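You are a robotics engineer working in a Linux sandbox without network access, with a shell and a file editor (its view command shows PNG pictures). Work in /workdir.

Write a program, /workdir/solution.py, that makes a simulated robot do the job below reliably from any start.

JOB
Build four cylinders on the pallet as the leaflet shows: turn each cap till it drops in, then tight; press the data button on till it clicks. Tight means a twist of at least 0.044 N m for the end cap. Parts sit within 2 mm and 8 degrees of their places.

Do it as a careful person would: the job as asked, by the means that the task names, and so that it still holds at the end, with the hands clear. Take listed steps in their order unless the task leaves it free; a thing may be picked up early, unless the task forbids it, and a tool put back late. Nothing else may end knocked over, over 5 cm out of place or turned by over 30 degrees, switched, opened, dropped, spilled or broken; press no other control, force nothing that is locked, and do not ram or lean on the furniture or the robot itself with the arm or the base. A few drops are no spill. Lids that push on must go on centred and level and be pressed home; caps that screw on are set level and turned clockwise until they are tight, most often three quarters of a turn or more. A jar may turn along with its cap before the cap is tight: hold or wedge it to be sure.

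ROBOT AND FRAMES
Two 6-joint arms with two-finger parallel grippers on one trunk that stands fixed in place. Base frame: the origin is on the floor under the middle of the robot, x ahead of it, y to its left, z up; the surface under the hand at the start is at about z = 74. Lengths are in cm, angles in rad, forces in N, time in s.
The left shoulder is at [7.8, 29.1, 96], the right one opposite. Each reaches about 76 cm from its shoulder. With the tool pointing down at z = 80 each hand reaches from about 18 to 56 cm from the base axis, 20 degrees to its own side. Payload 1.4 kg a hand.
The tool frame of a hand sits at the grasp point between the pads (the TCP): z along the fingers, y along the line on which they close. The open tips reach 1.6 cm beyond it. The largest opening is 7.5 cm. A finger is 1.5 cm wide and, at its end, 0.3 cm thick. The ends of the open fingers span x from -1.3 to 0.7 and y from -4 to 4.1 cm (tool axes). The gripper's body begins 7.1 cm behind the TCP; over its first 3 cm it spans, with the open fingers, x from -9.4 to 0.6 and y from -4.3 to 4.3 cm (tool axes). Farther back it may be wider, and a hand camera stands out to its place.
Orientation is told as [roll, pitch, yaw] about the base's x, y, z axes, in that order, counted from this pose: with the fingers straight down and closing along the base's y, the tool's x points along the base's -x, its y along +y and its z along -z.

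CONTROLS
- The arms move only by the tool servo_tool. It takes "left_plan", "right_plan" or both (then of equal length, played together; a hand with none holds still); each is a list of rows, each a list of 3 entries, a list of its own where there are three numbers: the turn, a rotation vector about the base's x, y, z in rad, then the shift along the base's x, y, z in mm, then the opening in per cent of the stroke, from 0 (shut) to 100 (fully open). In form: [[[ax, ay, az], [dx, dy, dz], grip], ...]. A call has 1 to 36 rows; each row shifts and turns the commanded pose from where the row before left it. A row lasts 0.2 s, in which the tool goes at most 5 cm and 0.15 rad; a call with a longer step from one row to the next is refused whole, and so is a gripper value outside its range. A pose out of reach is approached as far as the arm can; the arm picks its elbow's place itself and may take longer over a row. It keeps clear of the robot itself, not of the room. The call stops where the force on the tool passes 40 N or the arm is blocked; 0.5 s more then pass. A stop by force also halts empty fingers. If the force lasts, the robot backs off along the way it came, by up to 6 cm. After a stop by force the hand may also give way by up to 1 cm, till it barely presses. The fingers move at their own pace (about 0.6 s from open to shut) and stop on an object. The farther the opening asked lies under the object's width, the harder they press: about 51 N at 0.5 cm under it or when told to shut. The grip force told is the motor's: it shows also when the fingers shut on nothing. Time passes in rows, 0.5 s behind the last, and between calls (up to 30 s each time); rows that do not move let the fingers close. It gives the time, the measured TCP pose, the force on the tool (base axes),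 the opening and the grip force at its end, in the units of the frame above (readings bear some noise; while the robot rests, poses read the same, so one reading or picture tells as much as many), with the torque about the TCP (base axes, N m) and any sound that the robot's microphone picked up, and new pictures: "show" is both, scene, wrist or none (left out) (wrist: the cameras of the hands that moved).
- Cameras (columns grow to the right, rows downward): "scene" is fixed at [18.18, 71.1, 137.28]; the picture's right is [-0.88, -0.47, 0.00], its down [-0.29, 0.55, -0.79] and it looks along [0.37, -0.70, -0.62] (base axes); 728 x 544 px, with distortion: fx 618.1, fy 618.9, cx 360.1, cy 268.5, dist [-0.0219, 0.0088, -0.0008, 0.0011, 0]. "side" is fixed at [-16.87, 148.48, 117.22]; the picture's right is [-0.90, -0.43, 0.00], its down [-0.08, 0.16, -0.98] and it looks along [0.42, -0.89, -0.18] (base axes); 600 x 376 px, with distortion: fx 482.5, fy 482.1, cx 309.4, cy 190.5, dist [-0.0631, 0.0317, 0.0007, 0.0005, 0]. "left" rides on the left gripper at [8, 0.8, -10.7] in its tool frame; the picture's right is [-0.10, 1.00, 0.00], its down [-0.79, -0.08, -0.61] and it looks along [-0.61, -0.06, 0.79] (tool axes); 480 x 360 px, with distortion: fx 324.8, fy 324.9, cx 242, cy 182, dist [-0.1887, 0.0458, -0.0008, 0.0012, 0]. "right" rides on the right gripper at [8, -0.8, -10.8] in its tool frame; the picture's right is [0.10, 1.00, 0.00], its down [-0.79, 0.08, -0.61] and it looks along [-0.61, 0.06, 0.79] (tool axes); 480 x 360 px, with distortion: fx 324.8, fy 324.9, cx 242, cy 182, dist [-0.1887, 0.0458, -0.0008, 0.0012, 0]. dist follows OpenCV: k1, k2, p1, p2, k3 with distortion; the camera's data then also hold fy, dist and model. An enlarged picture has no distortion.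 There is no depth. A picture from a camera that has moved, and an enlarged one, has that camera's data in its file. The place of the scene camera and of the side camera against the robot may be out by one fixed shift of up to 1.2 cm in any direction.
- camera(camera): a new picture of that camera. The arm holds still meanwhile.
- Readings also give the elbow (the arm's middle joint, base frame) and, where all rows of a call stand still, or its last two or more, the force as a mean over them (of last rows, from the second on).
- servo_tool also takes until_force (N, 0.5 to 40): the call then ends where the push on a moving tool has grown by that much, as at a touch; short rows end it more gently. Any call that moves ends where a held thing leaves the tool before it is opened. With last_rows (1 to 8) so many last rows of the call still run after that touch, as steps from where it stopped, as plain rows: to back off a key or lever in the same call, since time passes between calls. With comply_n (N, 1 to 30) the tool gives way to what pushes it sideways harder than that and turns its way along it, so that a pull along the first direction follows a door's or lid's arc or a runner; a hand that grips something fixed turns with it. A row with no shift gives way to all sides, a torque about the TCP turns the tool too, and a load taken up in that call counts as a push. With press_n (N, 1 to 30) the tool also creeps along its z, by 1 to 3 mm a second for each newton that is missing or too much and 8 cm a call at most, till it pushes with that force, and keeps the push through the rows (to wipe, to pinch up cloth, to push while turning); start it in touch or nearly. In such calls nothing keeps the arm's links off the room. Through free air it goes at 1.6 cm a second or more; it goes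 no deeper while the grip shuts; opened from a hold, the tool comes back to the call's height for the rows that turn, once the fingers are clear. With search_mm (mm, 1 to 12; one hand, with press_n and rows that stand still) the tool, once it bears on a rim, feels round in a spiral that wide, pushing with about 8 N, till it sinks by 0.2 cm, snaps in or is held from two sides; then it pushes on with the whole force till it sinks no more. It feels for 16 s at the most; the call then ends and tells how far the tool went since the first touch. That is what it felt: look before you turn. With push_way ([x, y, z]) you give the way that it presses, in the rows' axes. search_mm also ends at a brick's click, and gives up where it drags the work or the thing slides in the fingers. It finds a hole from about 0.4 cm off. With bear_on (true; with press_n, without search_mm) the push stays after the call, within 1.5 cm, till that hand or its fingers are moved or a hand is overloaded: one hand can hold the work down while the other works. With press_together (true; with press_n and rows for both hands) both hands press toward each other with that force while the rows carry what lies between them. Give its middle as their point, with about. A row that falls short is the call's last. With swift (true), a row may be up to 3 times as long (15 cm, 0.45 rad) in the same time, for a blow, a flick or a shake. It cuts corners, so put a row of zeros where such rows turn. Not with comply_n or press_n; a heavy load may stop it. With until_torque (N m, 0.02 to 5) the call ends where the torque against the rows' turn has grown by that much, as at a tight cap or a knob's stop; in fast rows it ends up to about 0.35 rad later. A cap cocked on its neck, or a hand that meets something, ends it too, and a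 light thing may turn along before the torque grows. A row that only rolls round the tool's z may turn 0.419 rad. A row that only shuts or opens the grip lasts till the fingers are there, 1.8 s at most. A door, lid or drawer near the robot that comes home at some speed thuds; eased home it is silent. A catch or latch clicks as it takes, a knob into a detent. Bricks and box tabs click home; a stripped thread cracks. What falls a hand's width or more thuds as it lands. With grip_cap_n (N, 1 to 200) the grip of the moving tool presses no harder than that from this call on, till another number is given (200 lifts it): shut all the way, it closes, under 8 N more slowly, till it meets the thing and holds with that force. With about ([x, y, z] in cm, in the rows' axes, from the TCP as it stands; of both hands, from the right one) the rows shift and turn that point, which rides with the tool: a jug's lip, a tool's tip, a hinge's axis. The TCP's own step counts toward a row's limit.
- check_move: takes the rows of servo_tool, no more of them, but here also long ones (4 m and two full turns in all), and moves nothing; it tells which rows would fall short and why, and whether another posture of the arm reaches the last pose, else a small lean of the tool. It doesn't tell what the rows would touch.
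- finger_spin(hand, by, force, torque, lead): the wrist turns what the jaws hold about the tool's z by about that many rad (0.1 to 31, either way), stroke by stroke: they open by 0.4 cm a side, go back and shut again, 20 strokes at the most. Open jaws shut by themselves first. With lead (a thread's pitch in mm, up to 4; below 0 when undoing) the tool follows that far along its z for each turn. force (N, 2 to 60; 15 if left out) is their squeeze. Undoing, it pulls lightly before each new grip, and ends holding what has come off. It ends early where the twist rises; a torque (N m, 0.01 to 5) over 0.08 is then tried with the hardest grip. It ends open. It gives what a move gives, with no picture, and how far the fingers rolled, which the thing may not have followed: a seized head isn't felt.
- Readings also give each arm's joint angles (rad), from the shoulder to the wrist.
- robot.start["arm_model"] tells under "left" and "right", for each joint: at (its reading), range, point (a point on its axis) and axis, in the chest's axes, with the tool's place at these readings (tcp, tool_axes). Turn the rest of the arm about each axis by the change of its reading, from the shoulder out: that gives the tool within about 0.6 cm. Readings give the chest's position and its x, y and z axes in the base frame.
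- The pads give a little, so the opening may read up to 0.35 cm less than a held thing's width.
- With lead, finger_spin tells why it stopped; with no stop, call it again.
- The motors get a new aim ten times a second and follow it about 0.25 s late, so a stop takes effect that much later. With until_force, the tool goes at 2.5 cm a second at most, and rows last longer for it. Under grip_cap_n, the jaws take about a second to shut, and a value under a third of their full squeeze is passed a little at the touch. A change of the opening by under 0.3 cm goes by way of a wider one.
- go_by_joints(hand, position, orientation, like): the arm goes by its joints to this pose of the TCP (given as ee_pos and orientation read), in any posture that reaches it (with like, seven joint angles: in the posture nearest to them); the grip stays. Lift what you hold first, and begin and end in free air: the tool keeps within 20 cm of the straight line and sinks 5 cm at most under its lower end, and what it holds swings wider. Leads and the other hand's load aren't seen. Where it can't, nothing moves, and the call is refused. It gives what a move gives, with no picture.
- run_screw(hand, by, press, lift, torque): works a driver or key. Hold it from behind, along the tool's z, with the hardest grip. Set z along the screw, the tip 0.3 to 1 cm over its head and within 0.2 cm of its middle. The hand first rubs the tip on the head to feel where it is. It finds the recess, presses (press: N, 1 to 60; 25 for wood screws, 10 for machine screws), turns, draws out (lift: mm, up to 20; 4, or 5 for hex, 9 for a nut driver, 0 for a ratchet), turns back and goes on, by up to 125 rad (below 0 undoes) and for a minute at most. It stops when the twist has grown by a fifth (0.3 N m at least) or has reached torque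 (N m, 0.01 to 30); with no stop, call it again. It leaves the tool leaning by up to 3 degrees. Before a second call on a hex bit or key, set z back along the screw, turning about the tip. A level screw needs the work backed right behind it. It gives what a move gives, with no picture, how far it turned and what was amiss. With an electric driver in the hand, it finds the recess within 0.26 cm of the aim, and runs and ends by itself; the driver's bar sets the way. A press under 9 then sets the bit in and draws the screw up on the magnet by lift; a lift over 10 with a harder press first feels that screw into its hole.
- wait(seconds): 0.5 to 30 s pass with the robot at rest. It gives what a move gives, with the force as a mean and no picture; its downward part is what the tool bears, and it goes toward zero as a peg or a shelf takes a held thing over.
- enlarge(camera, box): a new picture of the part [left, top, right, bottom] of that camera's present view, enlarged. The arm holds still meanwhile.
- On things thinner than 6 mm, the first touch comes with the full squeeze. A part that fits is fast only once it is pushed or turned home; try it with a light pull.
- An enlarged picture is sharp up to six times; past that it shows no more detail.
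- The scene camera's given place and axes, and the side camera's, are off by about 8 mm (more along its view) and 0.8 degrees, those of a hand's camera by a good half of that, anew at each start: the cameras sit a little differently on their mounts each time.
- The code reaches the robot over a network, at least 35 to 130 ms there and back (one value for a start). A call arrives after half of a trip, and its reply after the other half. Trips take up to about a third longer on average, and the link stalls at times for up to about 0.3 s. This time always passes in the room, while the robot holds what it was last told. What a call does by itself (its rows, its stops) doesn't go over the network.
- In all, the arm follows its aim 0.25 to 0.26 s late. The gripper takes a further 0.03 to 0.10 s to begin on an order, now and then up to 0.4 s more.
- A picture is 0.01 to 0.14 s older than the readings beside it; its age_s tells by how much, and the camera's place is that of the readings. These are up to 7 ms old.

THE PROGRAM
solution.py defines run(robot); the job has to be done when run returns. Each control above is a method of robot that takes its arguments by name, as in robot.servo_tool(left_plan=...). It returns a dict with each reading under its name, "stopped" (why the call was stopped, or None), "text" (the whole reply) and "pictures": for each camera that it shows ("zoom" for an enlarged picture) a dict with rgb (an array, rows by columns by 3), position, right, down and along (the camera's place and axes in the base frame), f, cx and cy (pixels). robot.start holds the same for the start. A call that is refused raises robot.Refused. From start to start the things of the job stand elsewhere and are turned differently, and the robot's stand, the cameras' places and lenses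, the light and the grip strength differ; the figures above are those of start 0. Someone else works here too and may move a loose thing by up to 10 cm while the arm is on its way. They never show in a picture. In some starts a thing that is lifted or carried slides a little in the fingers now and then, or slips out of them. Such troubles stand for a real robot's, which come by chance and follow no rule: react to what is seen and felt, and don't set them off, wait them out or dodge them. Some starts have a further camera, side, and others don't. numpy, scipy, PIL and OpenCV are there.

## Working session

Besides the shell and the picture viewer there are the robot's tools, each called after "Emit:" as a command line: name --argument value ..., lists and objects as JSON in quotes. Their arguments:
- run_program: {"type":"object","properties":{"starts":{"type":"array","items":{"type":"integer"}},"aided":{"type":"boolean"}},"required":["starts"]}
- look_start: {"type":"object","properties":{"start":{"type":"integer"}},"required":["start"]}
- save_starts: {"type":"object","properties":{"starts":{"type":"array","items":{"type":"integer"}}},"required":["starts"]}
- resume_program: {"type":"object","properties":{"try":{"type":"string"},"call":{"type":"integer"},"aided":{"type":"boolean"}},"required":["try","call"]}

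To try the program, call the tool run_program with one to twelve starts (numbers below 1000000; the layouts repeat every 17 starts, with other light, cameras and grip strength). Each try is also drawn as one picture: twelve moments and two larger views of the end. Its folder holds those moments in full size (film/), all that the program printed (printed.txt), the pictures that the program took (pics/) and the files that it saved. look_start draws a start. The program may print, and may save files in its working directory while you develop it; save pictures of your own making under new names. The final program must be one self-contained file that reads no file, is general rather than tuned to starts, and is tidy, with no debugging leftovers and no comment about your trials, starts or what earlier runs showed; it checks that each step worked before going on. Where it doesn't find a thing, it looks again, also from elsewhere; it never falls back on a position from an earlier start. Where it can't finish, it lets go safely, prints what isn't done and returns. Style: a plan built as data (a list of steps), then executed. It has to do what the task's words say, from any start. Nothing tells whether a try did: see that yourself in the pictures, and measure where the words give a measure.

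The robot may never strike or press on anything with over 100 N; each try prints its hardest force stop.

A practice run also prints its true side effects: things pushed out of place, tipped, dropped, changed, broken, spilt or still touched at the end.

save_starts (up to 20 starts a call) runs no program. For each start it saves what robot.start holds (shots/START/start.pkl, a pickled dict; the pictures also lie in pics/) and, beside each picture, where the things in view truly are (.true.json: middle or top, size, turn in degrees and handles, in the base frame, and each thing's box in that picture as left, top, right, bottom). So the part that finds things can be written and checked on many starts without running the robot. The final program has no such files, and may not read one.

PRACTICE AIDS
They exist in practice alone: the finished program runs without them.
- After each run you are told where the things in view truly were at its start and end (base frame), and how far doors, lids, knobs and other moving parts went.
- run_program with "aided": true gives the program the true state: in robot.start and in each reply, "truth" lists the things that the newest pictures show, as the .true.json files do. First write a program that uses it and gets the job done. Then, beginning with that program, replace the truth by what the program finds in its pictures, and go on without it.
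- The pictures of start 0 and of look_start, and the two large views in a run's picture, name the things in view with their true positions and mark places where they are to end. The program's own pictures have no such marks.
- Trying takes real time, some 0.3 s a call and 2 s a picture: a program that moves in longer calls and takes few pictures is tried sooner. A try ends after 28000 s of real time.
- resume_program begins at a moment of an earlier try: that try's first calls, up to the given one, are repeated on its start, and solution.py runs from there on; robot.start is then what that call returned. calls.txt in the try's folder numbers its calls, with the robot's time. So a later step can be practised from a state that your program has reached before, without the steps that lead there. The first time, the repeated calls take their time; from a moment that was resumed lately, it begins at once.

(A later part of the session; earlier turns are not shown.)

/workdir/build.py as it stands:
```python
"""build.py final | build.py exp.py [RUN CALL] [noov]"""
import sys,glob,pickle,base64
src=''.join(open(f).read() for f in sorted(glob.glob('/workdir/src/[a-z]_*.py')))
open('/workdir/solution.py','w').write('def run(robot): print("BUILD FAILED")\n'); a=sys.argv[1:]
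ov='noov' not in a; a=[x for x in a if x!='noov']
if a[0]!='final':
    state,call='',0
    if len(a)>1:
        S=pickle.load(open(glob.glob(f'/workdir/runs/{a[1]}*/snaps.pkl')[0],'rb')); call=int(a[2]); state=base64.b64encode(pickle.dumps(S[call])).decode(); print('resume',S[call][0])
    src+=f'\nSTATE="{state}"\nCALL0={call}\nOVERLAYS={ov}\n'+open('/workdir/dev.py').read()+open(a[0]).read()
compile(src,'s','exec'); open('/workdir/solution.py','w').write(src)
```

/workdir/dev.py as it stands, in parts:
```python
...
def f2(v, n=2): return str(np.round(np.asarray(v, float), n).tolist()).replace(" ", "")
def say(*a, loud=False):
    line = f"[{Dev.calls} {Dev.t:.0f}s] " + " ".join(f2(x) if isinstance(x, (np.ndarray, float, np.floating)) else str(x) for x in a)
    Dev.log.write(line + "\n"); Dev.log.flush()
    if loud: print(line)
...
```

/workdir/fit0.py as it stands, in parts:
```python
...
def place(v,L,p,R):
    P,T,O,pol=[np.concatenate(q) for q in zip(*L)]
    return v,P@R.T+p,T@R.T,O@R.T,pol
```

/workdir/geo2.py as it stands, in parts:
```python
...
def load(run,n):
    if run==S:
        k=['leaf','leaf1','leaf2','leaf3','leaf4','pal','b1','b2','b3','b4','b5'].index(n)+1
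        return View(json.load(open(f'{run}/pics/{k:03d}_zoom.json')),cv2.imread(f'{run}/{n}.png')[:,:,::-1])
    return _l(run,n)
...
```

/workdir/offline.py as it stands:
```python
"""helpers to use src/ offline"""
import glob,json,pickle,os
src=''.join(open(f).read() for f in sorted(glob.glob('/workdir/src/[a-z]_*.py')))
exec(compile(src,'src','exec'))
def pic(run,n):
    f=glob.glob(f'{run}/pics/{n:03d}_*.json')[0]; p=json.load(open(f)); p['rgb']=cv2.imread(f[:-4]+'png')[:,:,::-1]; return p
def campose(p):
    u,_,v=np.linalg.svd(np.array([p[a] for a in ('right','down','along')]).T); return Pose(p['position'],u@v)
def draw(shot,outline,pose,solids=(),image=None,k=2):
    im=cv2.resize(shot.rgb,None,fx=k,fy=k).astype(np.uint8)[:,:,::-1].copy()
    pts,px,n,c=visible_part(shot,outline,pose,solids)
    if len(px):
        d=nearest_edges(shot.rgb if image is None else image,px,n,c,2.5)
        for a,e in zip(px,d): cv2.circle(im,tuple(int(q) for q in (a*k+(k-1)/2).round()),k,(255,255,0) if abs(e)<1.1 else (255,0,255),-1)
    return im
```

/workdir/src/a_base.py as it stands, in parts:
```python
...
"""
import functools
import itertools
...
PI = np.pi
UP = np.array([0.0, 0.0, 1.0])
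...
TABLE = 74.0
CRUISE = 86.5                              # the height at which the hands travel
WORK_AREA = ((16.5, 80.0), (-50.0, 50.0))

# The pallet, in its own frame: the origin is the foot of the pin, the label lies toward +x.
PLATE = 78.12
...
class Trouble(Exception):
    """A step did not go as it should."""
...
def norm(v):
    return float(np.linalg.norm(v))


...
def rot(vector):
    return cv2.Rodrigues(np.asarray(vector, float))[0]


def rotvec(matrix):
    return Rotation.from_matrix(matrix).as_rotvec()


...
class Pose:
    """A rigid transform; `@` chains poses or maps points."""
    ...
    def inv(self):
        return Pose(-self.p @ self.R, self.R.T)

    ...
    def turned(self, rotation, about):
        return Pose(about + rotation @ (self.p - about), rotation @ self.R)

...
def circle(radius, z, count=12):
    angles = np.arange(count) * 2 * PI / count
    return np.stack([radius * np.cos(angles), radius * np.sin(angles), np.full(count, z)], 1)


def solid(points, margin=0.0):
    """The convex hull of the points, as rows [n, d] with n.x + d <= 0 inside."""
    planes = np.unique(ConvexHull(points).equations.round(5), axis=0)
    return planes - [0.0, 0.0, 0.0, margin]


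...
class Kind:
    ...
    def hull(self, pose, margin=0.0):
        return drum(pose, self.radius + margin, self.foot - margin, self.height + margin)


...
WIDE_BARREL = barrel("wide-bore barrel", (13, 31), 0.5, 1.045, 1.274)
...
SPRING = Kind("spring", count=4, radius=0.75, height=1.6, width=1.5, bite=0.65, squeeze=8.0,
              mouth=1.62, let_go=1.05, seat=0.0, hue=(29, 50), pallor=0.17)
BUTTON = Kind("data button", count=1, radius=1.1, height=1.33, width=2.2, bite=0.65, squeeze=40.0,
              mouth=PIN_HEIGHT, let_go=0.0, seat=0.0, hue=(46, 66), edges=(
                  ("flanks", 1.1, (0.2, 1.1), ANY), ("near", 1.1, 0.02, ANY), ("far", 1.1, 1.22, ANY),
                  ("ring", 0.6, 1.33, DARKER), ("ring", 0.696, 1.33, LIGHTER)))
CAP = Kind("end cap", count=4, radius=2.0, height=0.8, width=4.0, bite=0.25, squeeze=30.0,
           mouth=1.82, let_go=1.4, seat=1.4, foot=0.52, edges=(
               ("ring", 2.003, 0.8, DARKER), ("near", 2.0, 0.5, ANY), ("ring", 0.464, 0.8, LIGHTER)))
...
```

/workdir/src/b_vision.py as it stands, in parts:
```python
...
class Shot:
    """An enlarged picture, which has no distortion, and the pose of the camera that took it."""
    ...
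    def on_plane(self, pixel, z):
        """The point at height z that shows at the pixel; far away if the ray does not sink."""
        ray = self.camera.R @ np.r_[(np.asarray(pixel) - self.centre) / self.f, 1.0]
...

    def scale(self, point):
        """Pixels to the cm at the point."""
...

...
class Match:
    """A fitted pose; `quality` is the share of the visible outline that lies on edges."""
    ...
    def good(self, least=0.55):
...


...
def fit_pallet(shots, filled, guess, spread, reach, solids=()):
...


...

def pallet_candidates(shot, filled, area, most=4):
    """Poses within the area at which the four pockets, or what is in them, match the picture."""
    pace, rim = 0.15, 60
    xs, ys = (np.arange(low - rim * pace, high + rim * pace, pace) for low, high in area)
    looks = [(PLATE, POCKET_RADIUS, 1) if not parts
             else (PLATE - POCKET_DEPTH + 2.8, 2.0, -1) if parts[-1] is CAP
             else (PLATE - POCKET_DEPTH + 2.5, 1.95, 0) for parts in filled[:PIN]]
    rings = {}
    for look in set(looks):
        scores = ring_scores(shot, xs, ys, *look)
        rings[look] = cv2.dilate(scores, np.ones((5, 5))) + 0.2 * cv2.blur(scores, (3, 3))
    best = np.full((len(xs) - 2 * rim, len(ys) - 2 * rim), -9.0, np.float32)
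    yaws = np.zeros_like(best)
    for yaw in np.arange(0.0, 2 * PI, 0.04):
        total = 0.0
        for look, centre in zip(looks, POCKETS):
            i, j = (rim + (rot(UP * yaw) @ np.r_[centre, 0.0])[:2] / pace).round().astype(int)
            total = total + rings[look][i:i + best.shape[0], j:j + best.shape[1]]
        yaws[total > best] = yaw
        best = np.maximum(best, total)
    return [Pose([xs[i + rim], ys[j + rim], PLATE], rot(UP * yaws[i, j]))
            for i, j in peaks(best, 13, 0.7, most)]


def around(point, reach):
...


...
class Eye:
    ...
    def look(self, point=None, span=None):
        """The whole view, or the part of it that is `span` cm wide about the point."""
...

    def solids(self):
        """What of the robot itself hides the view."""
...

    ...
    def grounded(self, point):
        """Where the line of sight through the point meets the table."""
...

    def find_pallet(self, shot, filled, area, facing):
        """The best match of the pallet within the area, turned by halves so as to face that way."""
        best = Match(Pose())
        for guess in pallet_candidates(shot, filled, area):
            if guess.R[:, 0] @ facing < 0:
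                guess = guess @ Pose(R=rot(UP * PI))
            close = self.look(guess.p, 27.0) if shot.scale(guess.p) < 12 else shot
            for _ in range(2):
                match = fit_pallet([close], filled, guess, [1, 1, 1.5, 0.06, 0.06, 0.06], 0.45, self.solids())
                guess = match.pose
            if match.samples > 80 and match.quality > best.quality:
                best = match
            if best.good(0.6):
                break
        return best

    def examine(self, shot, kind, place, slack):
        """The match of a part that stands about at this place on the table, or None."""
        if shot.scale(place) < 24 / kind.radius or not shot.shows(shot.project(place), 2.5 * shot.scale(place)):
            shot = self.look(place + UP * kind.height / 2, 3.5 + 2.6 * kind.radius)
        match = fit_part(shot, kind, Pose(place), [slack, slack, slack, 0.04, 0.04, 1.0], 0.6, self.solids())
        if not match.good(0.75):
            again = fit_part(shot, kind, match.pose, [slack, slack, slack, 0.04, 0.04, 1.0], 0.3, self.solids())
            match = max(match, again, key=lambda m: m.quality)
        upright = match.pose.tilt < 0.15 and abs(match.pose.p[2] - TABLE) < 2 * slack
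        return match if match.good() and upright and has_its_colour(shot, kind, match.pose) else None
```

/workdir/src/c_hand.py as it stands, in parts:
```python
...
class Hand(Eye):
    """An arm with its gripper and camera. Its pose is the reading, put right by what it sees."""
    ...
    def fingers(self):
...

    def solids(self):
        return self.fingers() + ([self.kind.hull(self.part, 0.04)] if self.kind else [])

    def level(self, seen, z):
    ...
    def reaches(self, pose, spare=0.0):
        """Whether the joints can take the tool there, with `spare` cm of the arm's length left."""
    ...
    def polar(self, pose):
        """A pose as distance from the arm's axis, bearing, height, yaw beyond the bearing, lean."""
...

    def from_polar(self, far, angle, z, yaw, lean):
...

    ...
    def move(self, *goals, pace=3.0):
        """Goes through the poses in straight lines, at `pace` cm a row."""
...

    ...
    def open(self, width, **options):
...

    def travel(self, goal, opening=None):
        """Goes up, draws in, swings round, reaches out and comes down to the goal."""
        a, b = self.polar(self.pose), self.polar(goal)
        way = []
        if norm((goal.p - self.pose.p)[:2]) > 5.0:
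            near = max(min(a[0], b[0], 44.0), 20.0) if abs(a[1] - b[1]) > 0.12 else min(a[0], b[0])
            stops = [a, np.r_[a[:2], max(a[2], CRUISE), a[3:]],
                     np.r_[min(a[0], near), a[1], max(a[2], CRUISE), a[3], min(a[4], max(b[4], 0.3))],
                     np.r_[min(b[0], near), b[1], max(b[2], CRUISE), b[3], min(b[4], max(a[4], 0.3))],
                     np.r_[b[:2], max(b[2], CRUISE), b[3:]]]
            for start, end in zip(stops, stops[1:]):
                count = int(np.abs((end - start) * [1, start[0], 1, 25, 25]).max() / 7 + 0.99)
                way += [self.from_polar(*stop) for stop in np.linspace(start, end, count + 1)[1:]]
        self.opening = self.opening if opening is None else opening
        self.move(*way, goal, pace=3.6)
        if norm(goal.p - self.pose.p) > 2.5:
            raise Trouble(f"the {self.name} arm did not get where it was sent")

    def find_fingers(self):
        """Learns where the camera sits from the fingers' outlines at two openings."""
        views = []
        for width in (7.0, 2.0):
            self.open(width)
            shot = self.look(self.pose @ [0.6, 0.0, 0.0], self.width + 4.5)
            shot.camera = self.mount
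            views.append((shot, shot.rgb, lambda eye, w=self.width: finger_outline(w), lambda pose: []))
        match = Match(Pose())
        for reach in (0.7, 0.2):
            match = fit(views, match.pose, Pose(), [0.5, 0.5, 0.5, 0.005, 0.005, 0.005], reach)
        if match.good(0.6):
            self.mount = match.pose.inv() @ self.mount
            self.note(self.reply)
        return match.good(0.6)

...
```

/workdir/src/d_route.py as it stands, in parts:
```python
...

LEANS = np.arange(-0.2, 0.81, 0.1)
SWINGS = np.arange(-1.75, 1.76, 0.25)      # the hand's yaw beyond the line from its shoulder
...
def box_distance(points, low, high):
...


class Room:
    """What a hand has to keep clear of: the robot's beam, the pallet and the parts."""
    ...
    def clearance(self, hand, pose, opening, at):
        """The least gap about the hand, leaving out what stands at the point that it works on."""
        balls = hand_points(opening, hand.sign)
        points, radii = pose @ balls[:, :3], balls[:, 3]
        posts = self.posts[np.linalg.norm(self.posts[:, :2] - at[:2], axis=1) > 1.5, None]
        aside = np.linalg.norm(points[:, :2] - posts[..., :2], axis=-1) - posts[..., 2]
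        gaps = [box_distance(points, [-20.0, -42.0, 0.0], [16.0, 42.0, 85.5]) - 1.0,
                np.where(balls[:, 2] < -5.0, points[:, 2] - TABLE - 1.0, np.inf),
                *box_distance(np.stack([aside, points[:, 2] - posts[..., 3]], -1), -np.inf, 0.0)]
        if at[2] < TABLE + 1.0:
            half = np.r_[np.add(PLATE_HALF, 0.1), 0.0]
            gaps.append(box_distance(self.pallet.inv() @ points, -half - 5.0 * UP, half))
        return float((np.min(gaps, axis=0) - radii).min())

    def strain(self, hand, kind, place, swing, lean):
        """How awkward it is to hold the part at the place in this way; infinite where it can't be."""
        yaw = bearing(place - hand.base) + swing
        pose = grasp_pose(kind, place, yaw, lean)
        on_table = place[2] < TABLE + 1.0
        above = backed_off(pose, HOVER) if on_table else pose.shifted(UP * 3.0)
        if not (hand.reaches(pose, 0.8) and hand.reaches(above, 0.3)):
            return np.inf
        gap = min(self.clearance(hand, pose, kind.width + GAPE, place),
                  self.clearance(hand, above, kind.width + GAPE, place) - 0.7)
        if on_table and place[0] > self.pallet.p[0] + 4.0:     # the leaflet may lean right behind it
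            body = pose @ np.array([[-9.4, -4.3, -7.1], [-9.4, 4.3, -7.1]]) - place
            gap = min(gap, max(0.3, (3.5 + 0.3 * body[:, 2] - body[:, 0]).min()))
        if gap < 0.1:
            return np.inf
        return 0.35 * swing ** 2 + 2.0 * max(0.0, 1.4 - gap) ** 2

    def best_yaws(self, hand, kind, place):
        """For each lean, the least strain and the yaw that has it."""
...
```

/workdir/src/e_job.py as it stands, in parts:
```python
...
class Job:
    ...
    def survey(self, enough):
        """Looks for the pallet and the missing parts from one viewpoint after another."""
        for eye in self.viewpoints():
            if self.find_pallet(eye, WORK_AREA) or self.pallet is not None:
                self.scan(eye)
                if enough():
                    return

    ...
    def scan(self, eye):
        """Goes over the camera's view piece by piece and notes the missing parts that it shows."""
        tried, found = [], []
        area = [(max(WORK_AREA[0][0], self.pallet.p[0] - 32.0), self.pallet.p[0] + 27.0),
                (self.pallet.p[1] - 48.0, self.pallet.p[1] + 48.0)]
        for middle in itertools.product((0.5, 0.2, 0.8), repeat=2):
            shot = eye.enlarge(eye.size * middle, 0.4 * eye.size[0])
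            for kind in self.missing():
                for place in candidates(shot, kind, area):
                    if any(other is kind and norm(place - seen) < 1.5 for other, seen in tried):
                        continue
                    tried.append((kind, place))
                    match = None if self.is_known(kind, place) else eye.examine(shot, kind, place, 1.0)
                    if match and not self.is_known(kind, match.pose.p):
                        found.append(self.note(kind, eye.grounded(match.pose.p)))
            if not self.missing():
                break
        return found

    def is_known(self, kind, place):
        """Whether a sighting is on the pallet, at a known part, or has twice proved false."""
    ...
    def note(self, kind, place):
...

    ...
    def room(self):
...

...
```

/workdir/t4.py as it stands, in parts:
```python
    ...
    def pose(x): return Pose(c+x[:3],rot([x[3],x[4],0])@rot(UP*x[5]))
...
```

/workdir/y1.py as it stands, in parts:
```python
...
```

View /workdir/view/a.png

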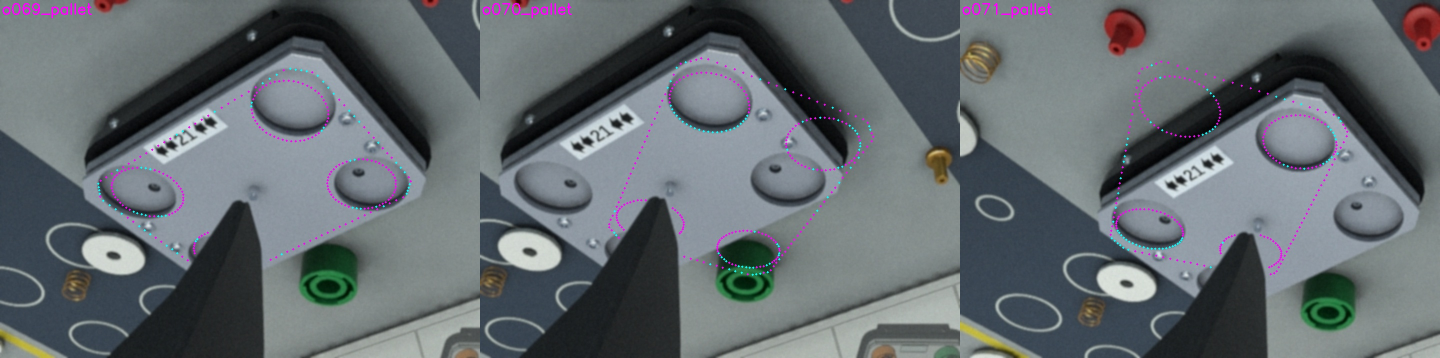

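```bash
cd /workdir; python3 - <<'E'
s=open('src/b_vision.py').read()
s=s.replace('''    """Poses within the area at which the four pockets, or what is in them, match the picture."""''','''    """Scores and poses within the area at which the pockets, or what is in them, match the picture."""''')
s=s.replace('''    return [Pose([xs[i + rim], ys[j + rim], PLATE], rot(UP * yaws[i, j]))
''','''    return [(best[i, j], Pose([xs[i + rim], ys[j + rim], PLATE], rot(UP * yaws[i, j])))
''')
a=s.index('        best = Match(Pose())\n        for guess in pallet_candidates'); b=s.index('    def examine')
s=s[:a]+'''        best, askew = Match(Pose()), copy.copy(shot)
        for tilts in ([UP * 0.0], circle(0.07, 0.0, 6)):   # the camera may be tilted against its reading
            guesses = []
            for tilt in tilts:
                change = Pose().turned(rot(tilt), shot.camera.p)
                askew.camera = change @ shot.camera
                guesses += [(score, change.inv() @ pose) for score, pose in pallet_candidates(askew, filled, area)]
            for _, guess in sorted(guesses, key=lambda guess: -guess[0])[:4]:
                if guess.R[:, 0] @ facing < 0:
                    guess = guess @ Pose(R=rot(UP * PI))
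                close = self.look(guess.p, 27.0) if shot.scale(guess.p) < 12 else shot
                for reach in (0.6, 0.45, 0.3):
                    match = fit_pallet([close], filled, guess, [1, 1, 1.5, 0.06, 0.06, 0.06], reach, self.solids())
                    guess = match.pose
                if match.samples > 80 and match.quality > best.quality:
                    best = match
                if best.good(0.7):
                    return best
        return best

'''+s[b:]
s=s.replace('def pallet_candidates(shot, filled, area, most=4)','def pallet_candidates(shot, filled, area, most=2)')
s=s.replace('''        if not match.good(0.75):
            again''','''        if match.good(0.35) and not match.good(0.8):
            again''').replace('return match if match.good() and upright','return match if match.good(0.68) and upright')
open('src/b_vision.py','w').write(s)
s=open('src/a_base.py').read()
s=s.replace('import functools','import copy\nimport functools').replace('''WORK_AREA = ((16.5, 80.0), (-50.0, 50.0))
''','''WORK_AREA = ((16.5, 80.0), (-50.0, 50.0))
BEAM = ((-20.0, -42.0, 0.0), (16.0, 42.0, 85.5))       # the corners of the robot's own frame
''')
open('src/a_base.py','w').write(s)
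s=open('src/d_route.py').read()
s=s.replace('box_distance(points, [-20.0, -42.0, 0.0], [16.0, 42.0, 85.5])','box_distance(points, *BEAM)')
s=s.replace('''        if gap < 0.1:
''','''        sight_line = np.linspace(place, above @ hand.mount.p, 12)
        if gap < 0.1 or box_distance(sight_line, *BEAM).min() < min(1.8, place[0] - BEAM[1][0] - 0.5):
''')
open('src/d_route.py','w').write(s)
s=open('src/e_job.py').read()
s=s.replace('''            if self.find_pallet(eye, WORK_AREA) or self.pallet is not None:
''','''            self.find_pallet(eye, WORK_AREA if self.pallet is None else around(self.pallet.p, 16.0))
            if self.pallet is not None:
''')
s=s.replace("tried, found = [], []","tried = []").replace("found.append(self.note(kind, eye.grounded(match.pose.p)))","self.note(kind, eye.grounded(match.pose.p))").replace('''                break
        return found
''','''                break
''')
open('src/e_job.py','w').write(s)
d=open('dev.py').read()
d+='''_level = Hand.level
def _lv(h, seen, z):
    r = _level(h, seen, z); q = h.reply[h.name + "_joint angles"]
    say("  level", h.name[0], "q", f2(q, 3), "skew", f2(np.degrees(rotvec(h.skew)), 2), "sag", h.sag, "P" if z == PLATE else "T"); return r
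Hand.level = _lv
'''
open('dev.py','w').write(d)
E
python3 build.py y1.py
```

```text
(no output)
```

Emit:
run_program --starts '[1]' --aided true

```text
start 1: the program ran to its end; ended at 22 s after 48 calls; force stops 0; side effects: none; picture: runs/026_start1/film.png
truly, at the start (base frame, cm): workpiece pallet middle [38.8, 2.5, 76.4], turned 180.0 degrees; wide-bore barrel middle [59.3, 31.4, 75.2], turned 114.0 degrees; large piston middle [27.4, 3.2, 75.1], turned -11.0 degrees; coil spring middle [41.3, -16.9, 74.8], turned -116.0 degrees; narrow-bore barrel middle [49.9, -1.1, 75.2], turned -154.0 degrees; small piston middle [31.2, 21.0, 75.1], turned -62.0 degrees; coil spring middle [24.6, 10.5, 74.8], turned -156.0 degrees; wide-bore barrel middle [39.2, 24.8, 75.2], turned 6.0 degrees; large piston middle [35.5, 16.1, 75.1], turned -171.0 degrees; coil spring middle [52.3, -24.5, 74.8], turned -53.0 degrees; narrow-bore barrel middle [31.3, 35.1, 75.2], turned 41.0 degrees; small piston middle [48.7, 14.5, 75.1], turned -66.0 degrees; coil spring middle [24.4, -4.3, 74.8], turned -3.0 degrees; end cap middle [41.7, -29.7, 74.4], turned 56.0 degrees; end cap middle [25.6, -10.3, 74.4], turned 16.0 degrees; end cap middle [27.9, -26.3, 74.4], turned 64.0 degrees
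truly, at the end (base frame, cm): workpiece pallet middle [38.8, 2.5, 76.4], turned 180.0 degrees; wide-bore barrel middle [59.3, 31.4, 75.2], turned 114.0 degrees; large piston middle [27.4, 3.2, 75.1], turned -11.0 degrees; coil spring middle [41.3, -16.9, 74.8], turned -116.0 degrees; narrow-bore barrel middle [49.9, -1.1, 75.2], turned -154.0 degrees; small piston middle [31.2, 21.0, 75.1], turned -62.0 degrees; coil spring middle [24.6, 10.5, 74.8], turned -156.0 degrees; wide-bore barrel middle [39.2, 24.8, 75.2], turned 6.0 degrees; large piston middle [35.5, 16.1, 75.1], turned -171.0 degrees; coil spring middle [52.3, -24.5, 74.8], turned -53.0 degrees; narrow-bore barrel middle [31.3, 35.1, 75.2], turned 41.0 degrees; small piston middle [48.7, 14.5, 75.1], turned -66.0 degrees; coil spring middle [24.4, -4.3, 74.8], turned -3.0 degrees; end cap middle [41.7, -29.7, 74.4], turned 56.0 degrees; end cap middle [25.6, -10.3, 74.4], turned 16.0 degrees; end cap middle [27.9, -26.3, 74.4], turned 64.0 degrees
[0 0s] STEP 0 find the pallet and the parts
[48 12s] pallet [38.67,2.12,78.12] [] wid[39.0,24.0] nar[50.0,-1.0] lar[27.0,3.0] lar[35.0,16.0] sma[31.0,20.0] sma[48.0,14.0] spr[25.0,10.0] spr[41.0,-17.0] end[41.0,-12.0] dat[19.0,-22.0] spr[24.0,-5.0] end[26.0,-11.0] end[28.0,-26.0] wid[59.0,31.0] spr[52.0,-24.0] end[42.0,-30.0] nar[31.0,34.0]
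[48 12s] STEP 1 data button on the pin
[48 12s] TROUBLE no way was found to carry the data button
[48 12s] real 50.41 cpu 11.0
```

```bash
cd /workdir; python3 - <<'E'
s=open('src/d_route.py').read()
s=s.replace('LEANS = np.arange(-0.2, 0.81, 0.1)','LEANS = np.arange(-0.6, 0.81, 0.1)')
s=s.replace('''        if gap < 0.1 or box_distance(sight_line, *BEAM).min() < min(1.8, place[0] - BEAM[1][0] - 0.5):
''','''        gap = min(gap, box_distance(sight_line, *BEAM).min() - 0.5 * kind.radius - 0.3)
        if gap < 0.1:
''')
open('src/d_route.py','w').write(s)
s=open('src/c_hand.py').read()
s=s.replace('''        return self.fingers() + ([self.kind.hull(self.part, 0.04)] if self.kind else [])
''','''        beam = solid(list(itertools.product(*zip(*BEAM))), 0.3)
        return self.fingers() + [beam] + ([self.kind.hull(self.part, 0.04)] if self.kind else [])
''')
open('src/c_hand.py','w').write(s)
E
cat > t6.py <<'E'
from offline import *
S=pickle.load(open('shots/1/start.pkl','rb'))
class R: start=S
H=[Hand(R,'left'),Hand(R,'right')]; room=Room(Pose([38.8,2.5,PLATE]),[[]]*5,[])
for kind,p in ((BUTTON,(18.7,-22.2)),(BUTTON,(18,-22.2)),(SPRING,(18.3,18)),(WIDE_BARREL,(19,30)),(CAP,(19,0)),(SPRING,(21,30)),(SPRING,(24,10))):
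    h=H[p[1]<0]; place=np.r_[p,TABLE]
    print(kind.name,p,[(round(l,1),round(s,1),round(np.degrees(y))) for l,(s,y) in zip(LEANS.tolist(),[(float(a),b) for a,b in room.best_yaws(h,kind,place)]) if s<9])
import json
p=pic('runs/025_start1',99); s=Shot(p,campose(p)); print(s.camera.p,[ [s.on_plane(px,z).round(1) for px in ((0,108),(480,139))] for z in (84.5,85.5)])
E
python3 t6.py
```

```text
data button (18.7, -22.2) [(-0.5, 0.7, 3), (-0.4, 0.8, 3), (-0.3, 3.0, 17)]
data button (18, -22.2) [(-0.5, 3.4, 4)]
spring (18.3, 18) [(-0.6, 2.7, -1), (-0.5, 1.7, -1), (-0.4, 1.9, -1)]
wide-bore barrel (19, 30) [(-0.6, 1.2, 0), (-0.5, 0.0, 0), (-0.4, 0.8, 0)]
end cap (19, 0) [(-0.5, 0.9, 5), (-0.4, 1.2, -9)]
spring (21, 30) [(-0.6, 2.5, 0), (-0.5, 0.0, 0), (-0.4, 0.0, 0), (-0.3, 0.0, 0), (-0.2, 0.1, 0), (-0.1, 1.8, 0)]
spring (24, 10) [(-0.6, 2.6, -77), (-0.5, 0.1, -77), (-0.4, 0.0, -62), (-0.3, 0.0, -62), (-0.2, 0.0, -48), (-0.1, 0.0, -48), (-0.0, 0.0, -62), (0.1, 0.0, -62), (0.2, 0.1, -77), (0.3, 0.1, -77), (0.4, 0.1, -77), (0.5, 0.2, -91), (0.6, 0.2, -91), (0.7, 0.2, -91), (0.8, 0.4, -91)]
[ 14.07 -23.12  93.58] [[array([ 17. , -30.6,  84.5]), array([ 15.9, -14.3,  84.5])], [array([ 16.7, -29.8,  85.5]), array([ 15.7, -15.2,  85.5])]]
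```

```bash
cd /workdir; python3 - <<'E'
s=open('src/c_hand.py').read()
a=s.index('    def travel(self'); b=s.index('    def find_fingers')
s=s[:a]+'''    def way_point(self, far, angle, z, yaw, lean):
        """A pose on the way: in front of the robot's beam, and leaning as much as its reach asks for."""
        far = max(far, (BEAM[1][0] + 3.0 - self.base[0]) / max(np.cos(angle), 0.3))
        poses = [self.from_polar(far, angle, z, yaw, lean + more) for more in np.arange(0.0, 0.6, 0.05)]
        return next((pose for pose in poses if self.reaches(pose, 0.5)), poses[0])

    def travel(self, goal, opening=None):
        """Goes up, draws in, swings round, reaches out and comes down to the goal."""
        a, b = self.polar(self.pose), self.polar(goal)
        way = []
        if norm((goal.p - self.pose.p)[:2]) > 5.0 or abs(a[3] - b[3]) > 0.6:
            near = max(min(a[0], b[0], 44.0), 20.0) if abs(a[1] - b[1]) > 0.12 else min(a[0], b[0])
            stops = [a, np.r_[a[:2], max(a[2], CRUISE), a[3:]],
                     np.r_[min(a[0], near), a[1], max(a[2], CRUISE), a[3], min(a[4], max(b[4], 0.3))],
                     np.r_[min(b[0], near), b[1], max(b[2], CRUISE), b[3], min(b[4], max(a[4], 0.3))],
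                     np.r_[b[:2], max(b[2], CRUISE), b[3:]]]
            for start, end in zip(stops, stops[1:]):
                count = int(np.abs((end - start) * [1, start[0], 1, 25, 25]).max() / 7 + 0.99)
                way += [self.way_point(*stop) for stop in np.linspace(start, end, count + 1)[1:]]
        self.opening = self.opening if opening is None else opening
        self.move(*way, goal, pace=3.0)
        if norm(goal.p - self.pose.p) > 0.9 and self.reply[f"{self.name}_force"][2] < 8.0:
            self.move(goal)
        if norm(goal.p - self.pose.p) > 2.0:
            raise Trouble(f"the {self.name} arm did not get where it was sent")

'''+s[b:]
open('src/c_hand.py','w').write(s)
E
python3 build.py y1.py 026 48 2>&1 | tail -1; python3 - <<'E'
import pickle; S=pickle.load(open('/workdir/runs/026_start1/snaps.pkl','rb')); print({k:v[0] for k,v in S.items()})
E
```

```text
resume 3
{0: 0, 48: 3}
```

```bash
cd /workdir; ls; wc -l src/*.py y1.py dev.py build.py; cat build.py y1.py dev.py
```

```text
an1.py
an2.py
build.py
dev.py
e1.py
e2.py
e3.py
e4.py
e5.py
explib.py
fit0.py
geo1.py
geo2.py
geo3.py
geo4.py
kin.py
mont.py
offline.py
pics
runs
shots
showlog.py
solution.py
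src
start0
t1.py
t2.py
t3.py
t4.py
t5.py
t6.py
top.py
view
vis0.py
x.py
x1.py
x2.py
x3.py
x4.py
x5.py
xlib.py
y1.py
  321 src/a_base.py
  384 src/b_vision.py
  277 src/c_hand.py
  115 src/d_route.py
  336 src/e_job.py
   11 y1.py
   92 dev.py
   11 build.py
 1547 total
"""build.py final | build.py exp.py [RUN CALL] [noov]"""
import sys,glob,pickle,base64
src=''.join(open(f).read() for f in sorted(glob.glob('/workdir/src/[a-z]_*.py')))
open('/workdir/solution.py','w').write('def run(robot): print("BUILD FAILED")\n'); a=sys.argv[1:]
ov='noov' not in a; a=[x for x in a if x!='noov']
if a[0]!='final':
    state,call='',0
    if len(a)>1:
        S=pickle.load(open(glob.glob(f'/workdir/runs/{a[1]}*/snaps.pkl')[0],'rb')); call=int(a[2]); state=base64.b64encode(pickle.dumps(S[call])).decode(); print('resume',S[call][0])
    src+=f'\nSTATE="{state}"\nCALL0={call}\nOVERLAYS={ov}\n'+open('/workdir/dev.py').read()+open(a[0]).read()
compile(src,'s','exec'); open('/workdir/solution.py','w').write(src)
LAST=3
def run(robot):
    import traceback
    robot=Logged(robot); Dev.most=1600; Dev.longest=3000
    job,first=restore(Job,robot) if STATE else (Job(robot),0)
    try:
        for n in range(first,LAST):
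            snap(job,n); say('STEP',n,PLAN[n],loud=True); PLAN[n].action(job,PLAN[n])
            if n==0: say('pallet',job.pallet.p,[k.name for k in job.missing()],' '.join(f"{p.kind.name[:3]}{f2(p.place[:2],0)}" for p in job.loose),loud=True)
    except Trouble as t: say('TROUBLE',t,loud=True)
    finally: snap(job,LAST); say('real',time.monotonic()-Dev.began,'cpu',time.process_time(),loud=True)


# ======================================================================= DEVELOPMENT ONLY
import pickle, base64, time, sys
class Watchdog(BaseException): pass
class Dev:
    most = 300; longest = 1500; began = time.monotonic()
    calls = CALL0; t = 0.0; log = open("log.txt", "w"); snaps = {}; fits = []; robot = None; truth = None
def f2(v, n=2): return str(np.round(np.asarray(v, float), n).tolist()).replace(" ", "")
def say(*a, loud=False):
    line = f"[{Dev.calls} {Dev.t:.0f}s] " + " ".join(f2(x) if isinstance(x, (np.ndarray, float, np.floating)) else str(x) for x in a)
    Dev.log.write(line + "\n"); Dev.log.flush()
    if loud: print(line)
class Logged:
    def __init__(s, robot): s.r = robot; s.start = robot.start; s.Refused = robot.Refused; Dev.truth = robot.start.get("truth")
    def __getattr__(s, name):
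        def call(**kw):
            if Dev.calls - CALL0 > Dev.most or time.monotonic() - Dev.began > Dev.longest: raise Watchdog("WATCHDOG")
            r = getattr(s.r, name)(**kw); Dev.calls += 1; Dev.t = r.get("t", Dev.t); Dev.truth = r.get("truth", Dev.truth)
            for h in ("left", "right"):
                if h + "_plan" in kw or kw.get("hand") == h:
                    p = kw.get(h + "_plan", [[[0] * 3] * 3]); extra = [l for l in r["text"].split("\n") if not l.startswith(("t:", "left_", "right_", "chest", "left j", "right j", "truth"))]
                    say("   ", h[0], len(p), "d", np.sum([x[1] for x in p], 0) / 10, "w", np.sum([x[0] for x in p], 0), "->", f2(r[h + "_ee_pos"]), "F", f2(r.get(h + "_mean force", r[h + "_force"]), 1), "T", f2(r[h + "_wrist_torque"]),
                        "g", r[h + "_grip_width"], r[h + "_grasp_force"], {k: v for k, v in kw.items() if "plan" not in k} or "", " | ".join(extra)[:400])
            if name == "enlarge": r["pictures"]["zoom"]["call"] = Dev.calls
            return r
        return call
_shot_init = Shot.__init__
def _si(s, picture, camera): _shot_init(s, picture, camera); s.call = picture.get("call", 0)
Shot.__init__ = _si
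def overlay(shot, name, *items, k=2):
    im = cv2.resize(shot.rgb, None, fx=k, fy=k).astype(np.uint8)[:, :, ::-1].copy()
    for outline, pose, solids, image in items:
        pts, px, n, c = visible_part(shot, outline, pose, solids)
        if len(px):
            d = nearest_edges(shot.rgb if image is None else image, px, n, c, 2.5)
            for a, e in zip(px, d): cv2.circle(im, tuple(int(q) for q in (a * k + (k - 1) / 2).round()), k, (255, 255, 0) if abs(e) < 1.1 else (255, 0, 255), -1)
    cv2.imwrite(f"o{shot.call:03d}_{name}.jpg", im)
_fit_part, _fit_pallet = fit_part, fit_pallet
def fit_part(shot, kind, guess, spread, radius, solids=()):
    m = _fit_part(shot, kind, guess, spread, radius, solids)
    say("  fit", shot.call, kind.name, m.pose.p, "moved", m.pose.p - guess.p, "tilt", f2(np.degrees(m.pose.axis[:2]), 1), "q", m.quality, m.samples)
    Dev.fits.append(dict(call=shot.call, kind=kind.name, cam=(shot.camera.p, shot.camera.R), pose=(m.pose.p, m.pose.R), guess=(guess.p, guess.R), spread=spread, radius=radius, solids=list(solids), q=m.quality))
    if OVERLAYS: overlay(shot, kind.name.replace(" ", "_"), (kind.outline(m.pose.inv() @ shot.camera.p), m.pose, kind.solids(m.pose) + list(solids), None if kind.edges else shot.wire(m.pose.p)))
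    return m
def fit_pallet(shots, filled, guess, spread, reach, solids=()):
    m = _fit_pallet(shots, filled, guess, spread, reach, solids); shot = shots[0]
    say("  fit", shot.call, "pallet", m.pose.p, "moved", m.pose.p - guess.p, "yaw", np.degrees(bearing(m.pose.R[:, 0])), "tilt", f2(np.degrees(m.pose.axis[:2]), 1), "q", m.quality, m.samples)
    Dev.fits.append(dict(call=shot.call, kind="pallet", cam=(shot.camera.p, shot.camera.R), pose=(m.pose.p, m.pose.R), guess=(guess.p, guess.R), spread=spread, radius=reach, solids=list(solids), q=m.quality, filled=[[k.name for k in f] for f in filled]))
    if OVERLAYS: overlay(shot, "pallet", (pallet_outline(filled, m.pose.inv() @ shot.camera.p), m.pose, pallet_solids(m.pose, filled) + list(solids), None))
    return m
def _pack(o):
    if isinstance(o, Kind): return ("K", o.name)
    if isinstance(o, Hand): return int(o.name == "right")
    if isinstance(o, Pose): return ("P", o.p, o.R)
    if isinstance(o, list): return [_pack(x) for x in o]
    if isinstance(o, tuple): return ("T", [_pack(x) for x in o])
    if isinstance(o, dict): return {k: _pack(v) for k, v in o.items() if k not in ("robot", "reply", "hands", "scene") and not callable(v)}
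    if o.__class__.__name__ == "Loose": return ("L", _pack(dict(o.__dict__)))
    return o
def _unpack(o):
    if isinstance(o, tuple):
        if o[0] == "K": return next(k for k in KINDS if k.name == o[1])
        if o[0] == "P": return Pose(o[1], o[2])
        if o[0] == "L": return Loose(**_unpack(o[1]))
        return tuple(_unpack(x) for x in o[1])
    if isinstance(o, list): return [_unpack(x) for x in o]
    if isinstance(o, dict): return {k: _unpack(v) for k, v in o.items()}
    return o
def snap(job, label=""):
    Dev.snaps[Dev.calls] = (label, _pack(dict(job.__dict__)), [_pack(dict(h.__dict__)) for h in job.hands], _pack(dict(job.scene.__dict__))); say("SNAP", label)
    pickle.dump(Dev.snaps, open("snaps.pkl", "wb")); pickle.dump(Dev.fits, open("fits.pkl", "wb"))
def restore(cls, robot):
    label, j, hs, sc = pickle.loads(base64.b64decode(STATE))
    job = cls.__new__(cls); job.__dict__.update(_unpack(j)); job.hands = []
    for d in hs:
        h = Hand.__new__(Hand); h.__dict__.update(_unpack(d)); h.robot = robot; job.hands.append(h)
    job.scene = Eye.__new__(Eye); job.scene.__dict__.update(_unpack(sc)); job.scene.robot = robot
    job.busy = None if job.busy is None else job.hands[job.busy]
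    r = robot.r.wait(seconds=0.5); Dev.calls += 1
    for h in job.hands: h.note(r)
    return job, label
def things():
    T = Dev.truth or []; return T['things'] if isinstance(T, dict) else T
def tr(near):
    return ' '.join(f"{t['name'].split()[-1]} z{t['centre'][2]} y{t['yaw']:.0f} t{t['tilt']}" for t in things() if norm(np.array(t['centre'][:2]) - near[:2]) < 2.9 and t['centre'][2] > 77 and ('cap' in t['name'] or 'barrel' in t['name']))
def extra(h): return ' | '.join(l for l in h.reply['text'].split('\n') if not l.startswith(("t:", "left_", "right_", "chest", "left j", "right j", "truth")))[:250]
_level = Hand.level
def _lv(h, seen, z):
    r = _level(h, seen, z); q = h.reply[h.name + "_joint angles"]
    say("  level", h.name[0], "q", f2(q, 3), "skew", f2(np.degrees(rotvec(h.skew)), 2), "sag", h.sag, "P" if z == PLATE else "T"); return r
Hand.level = _lv
```

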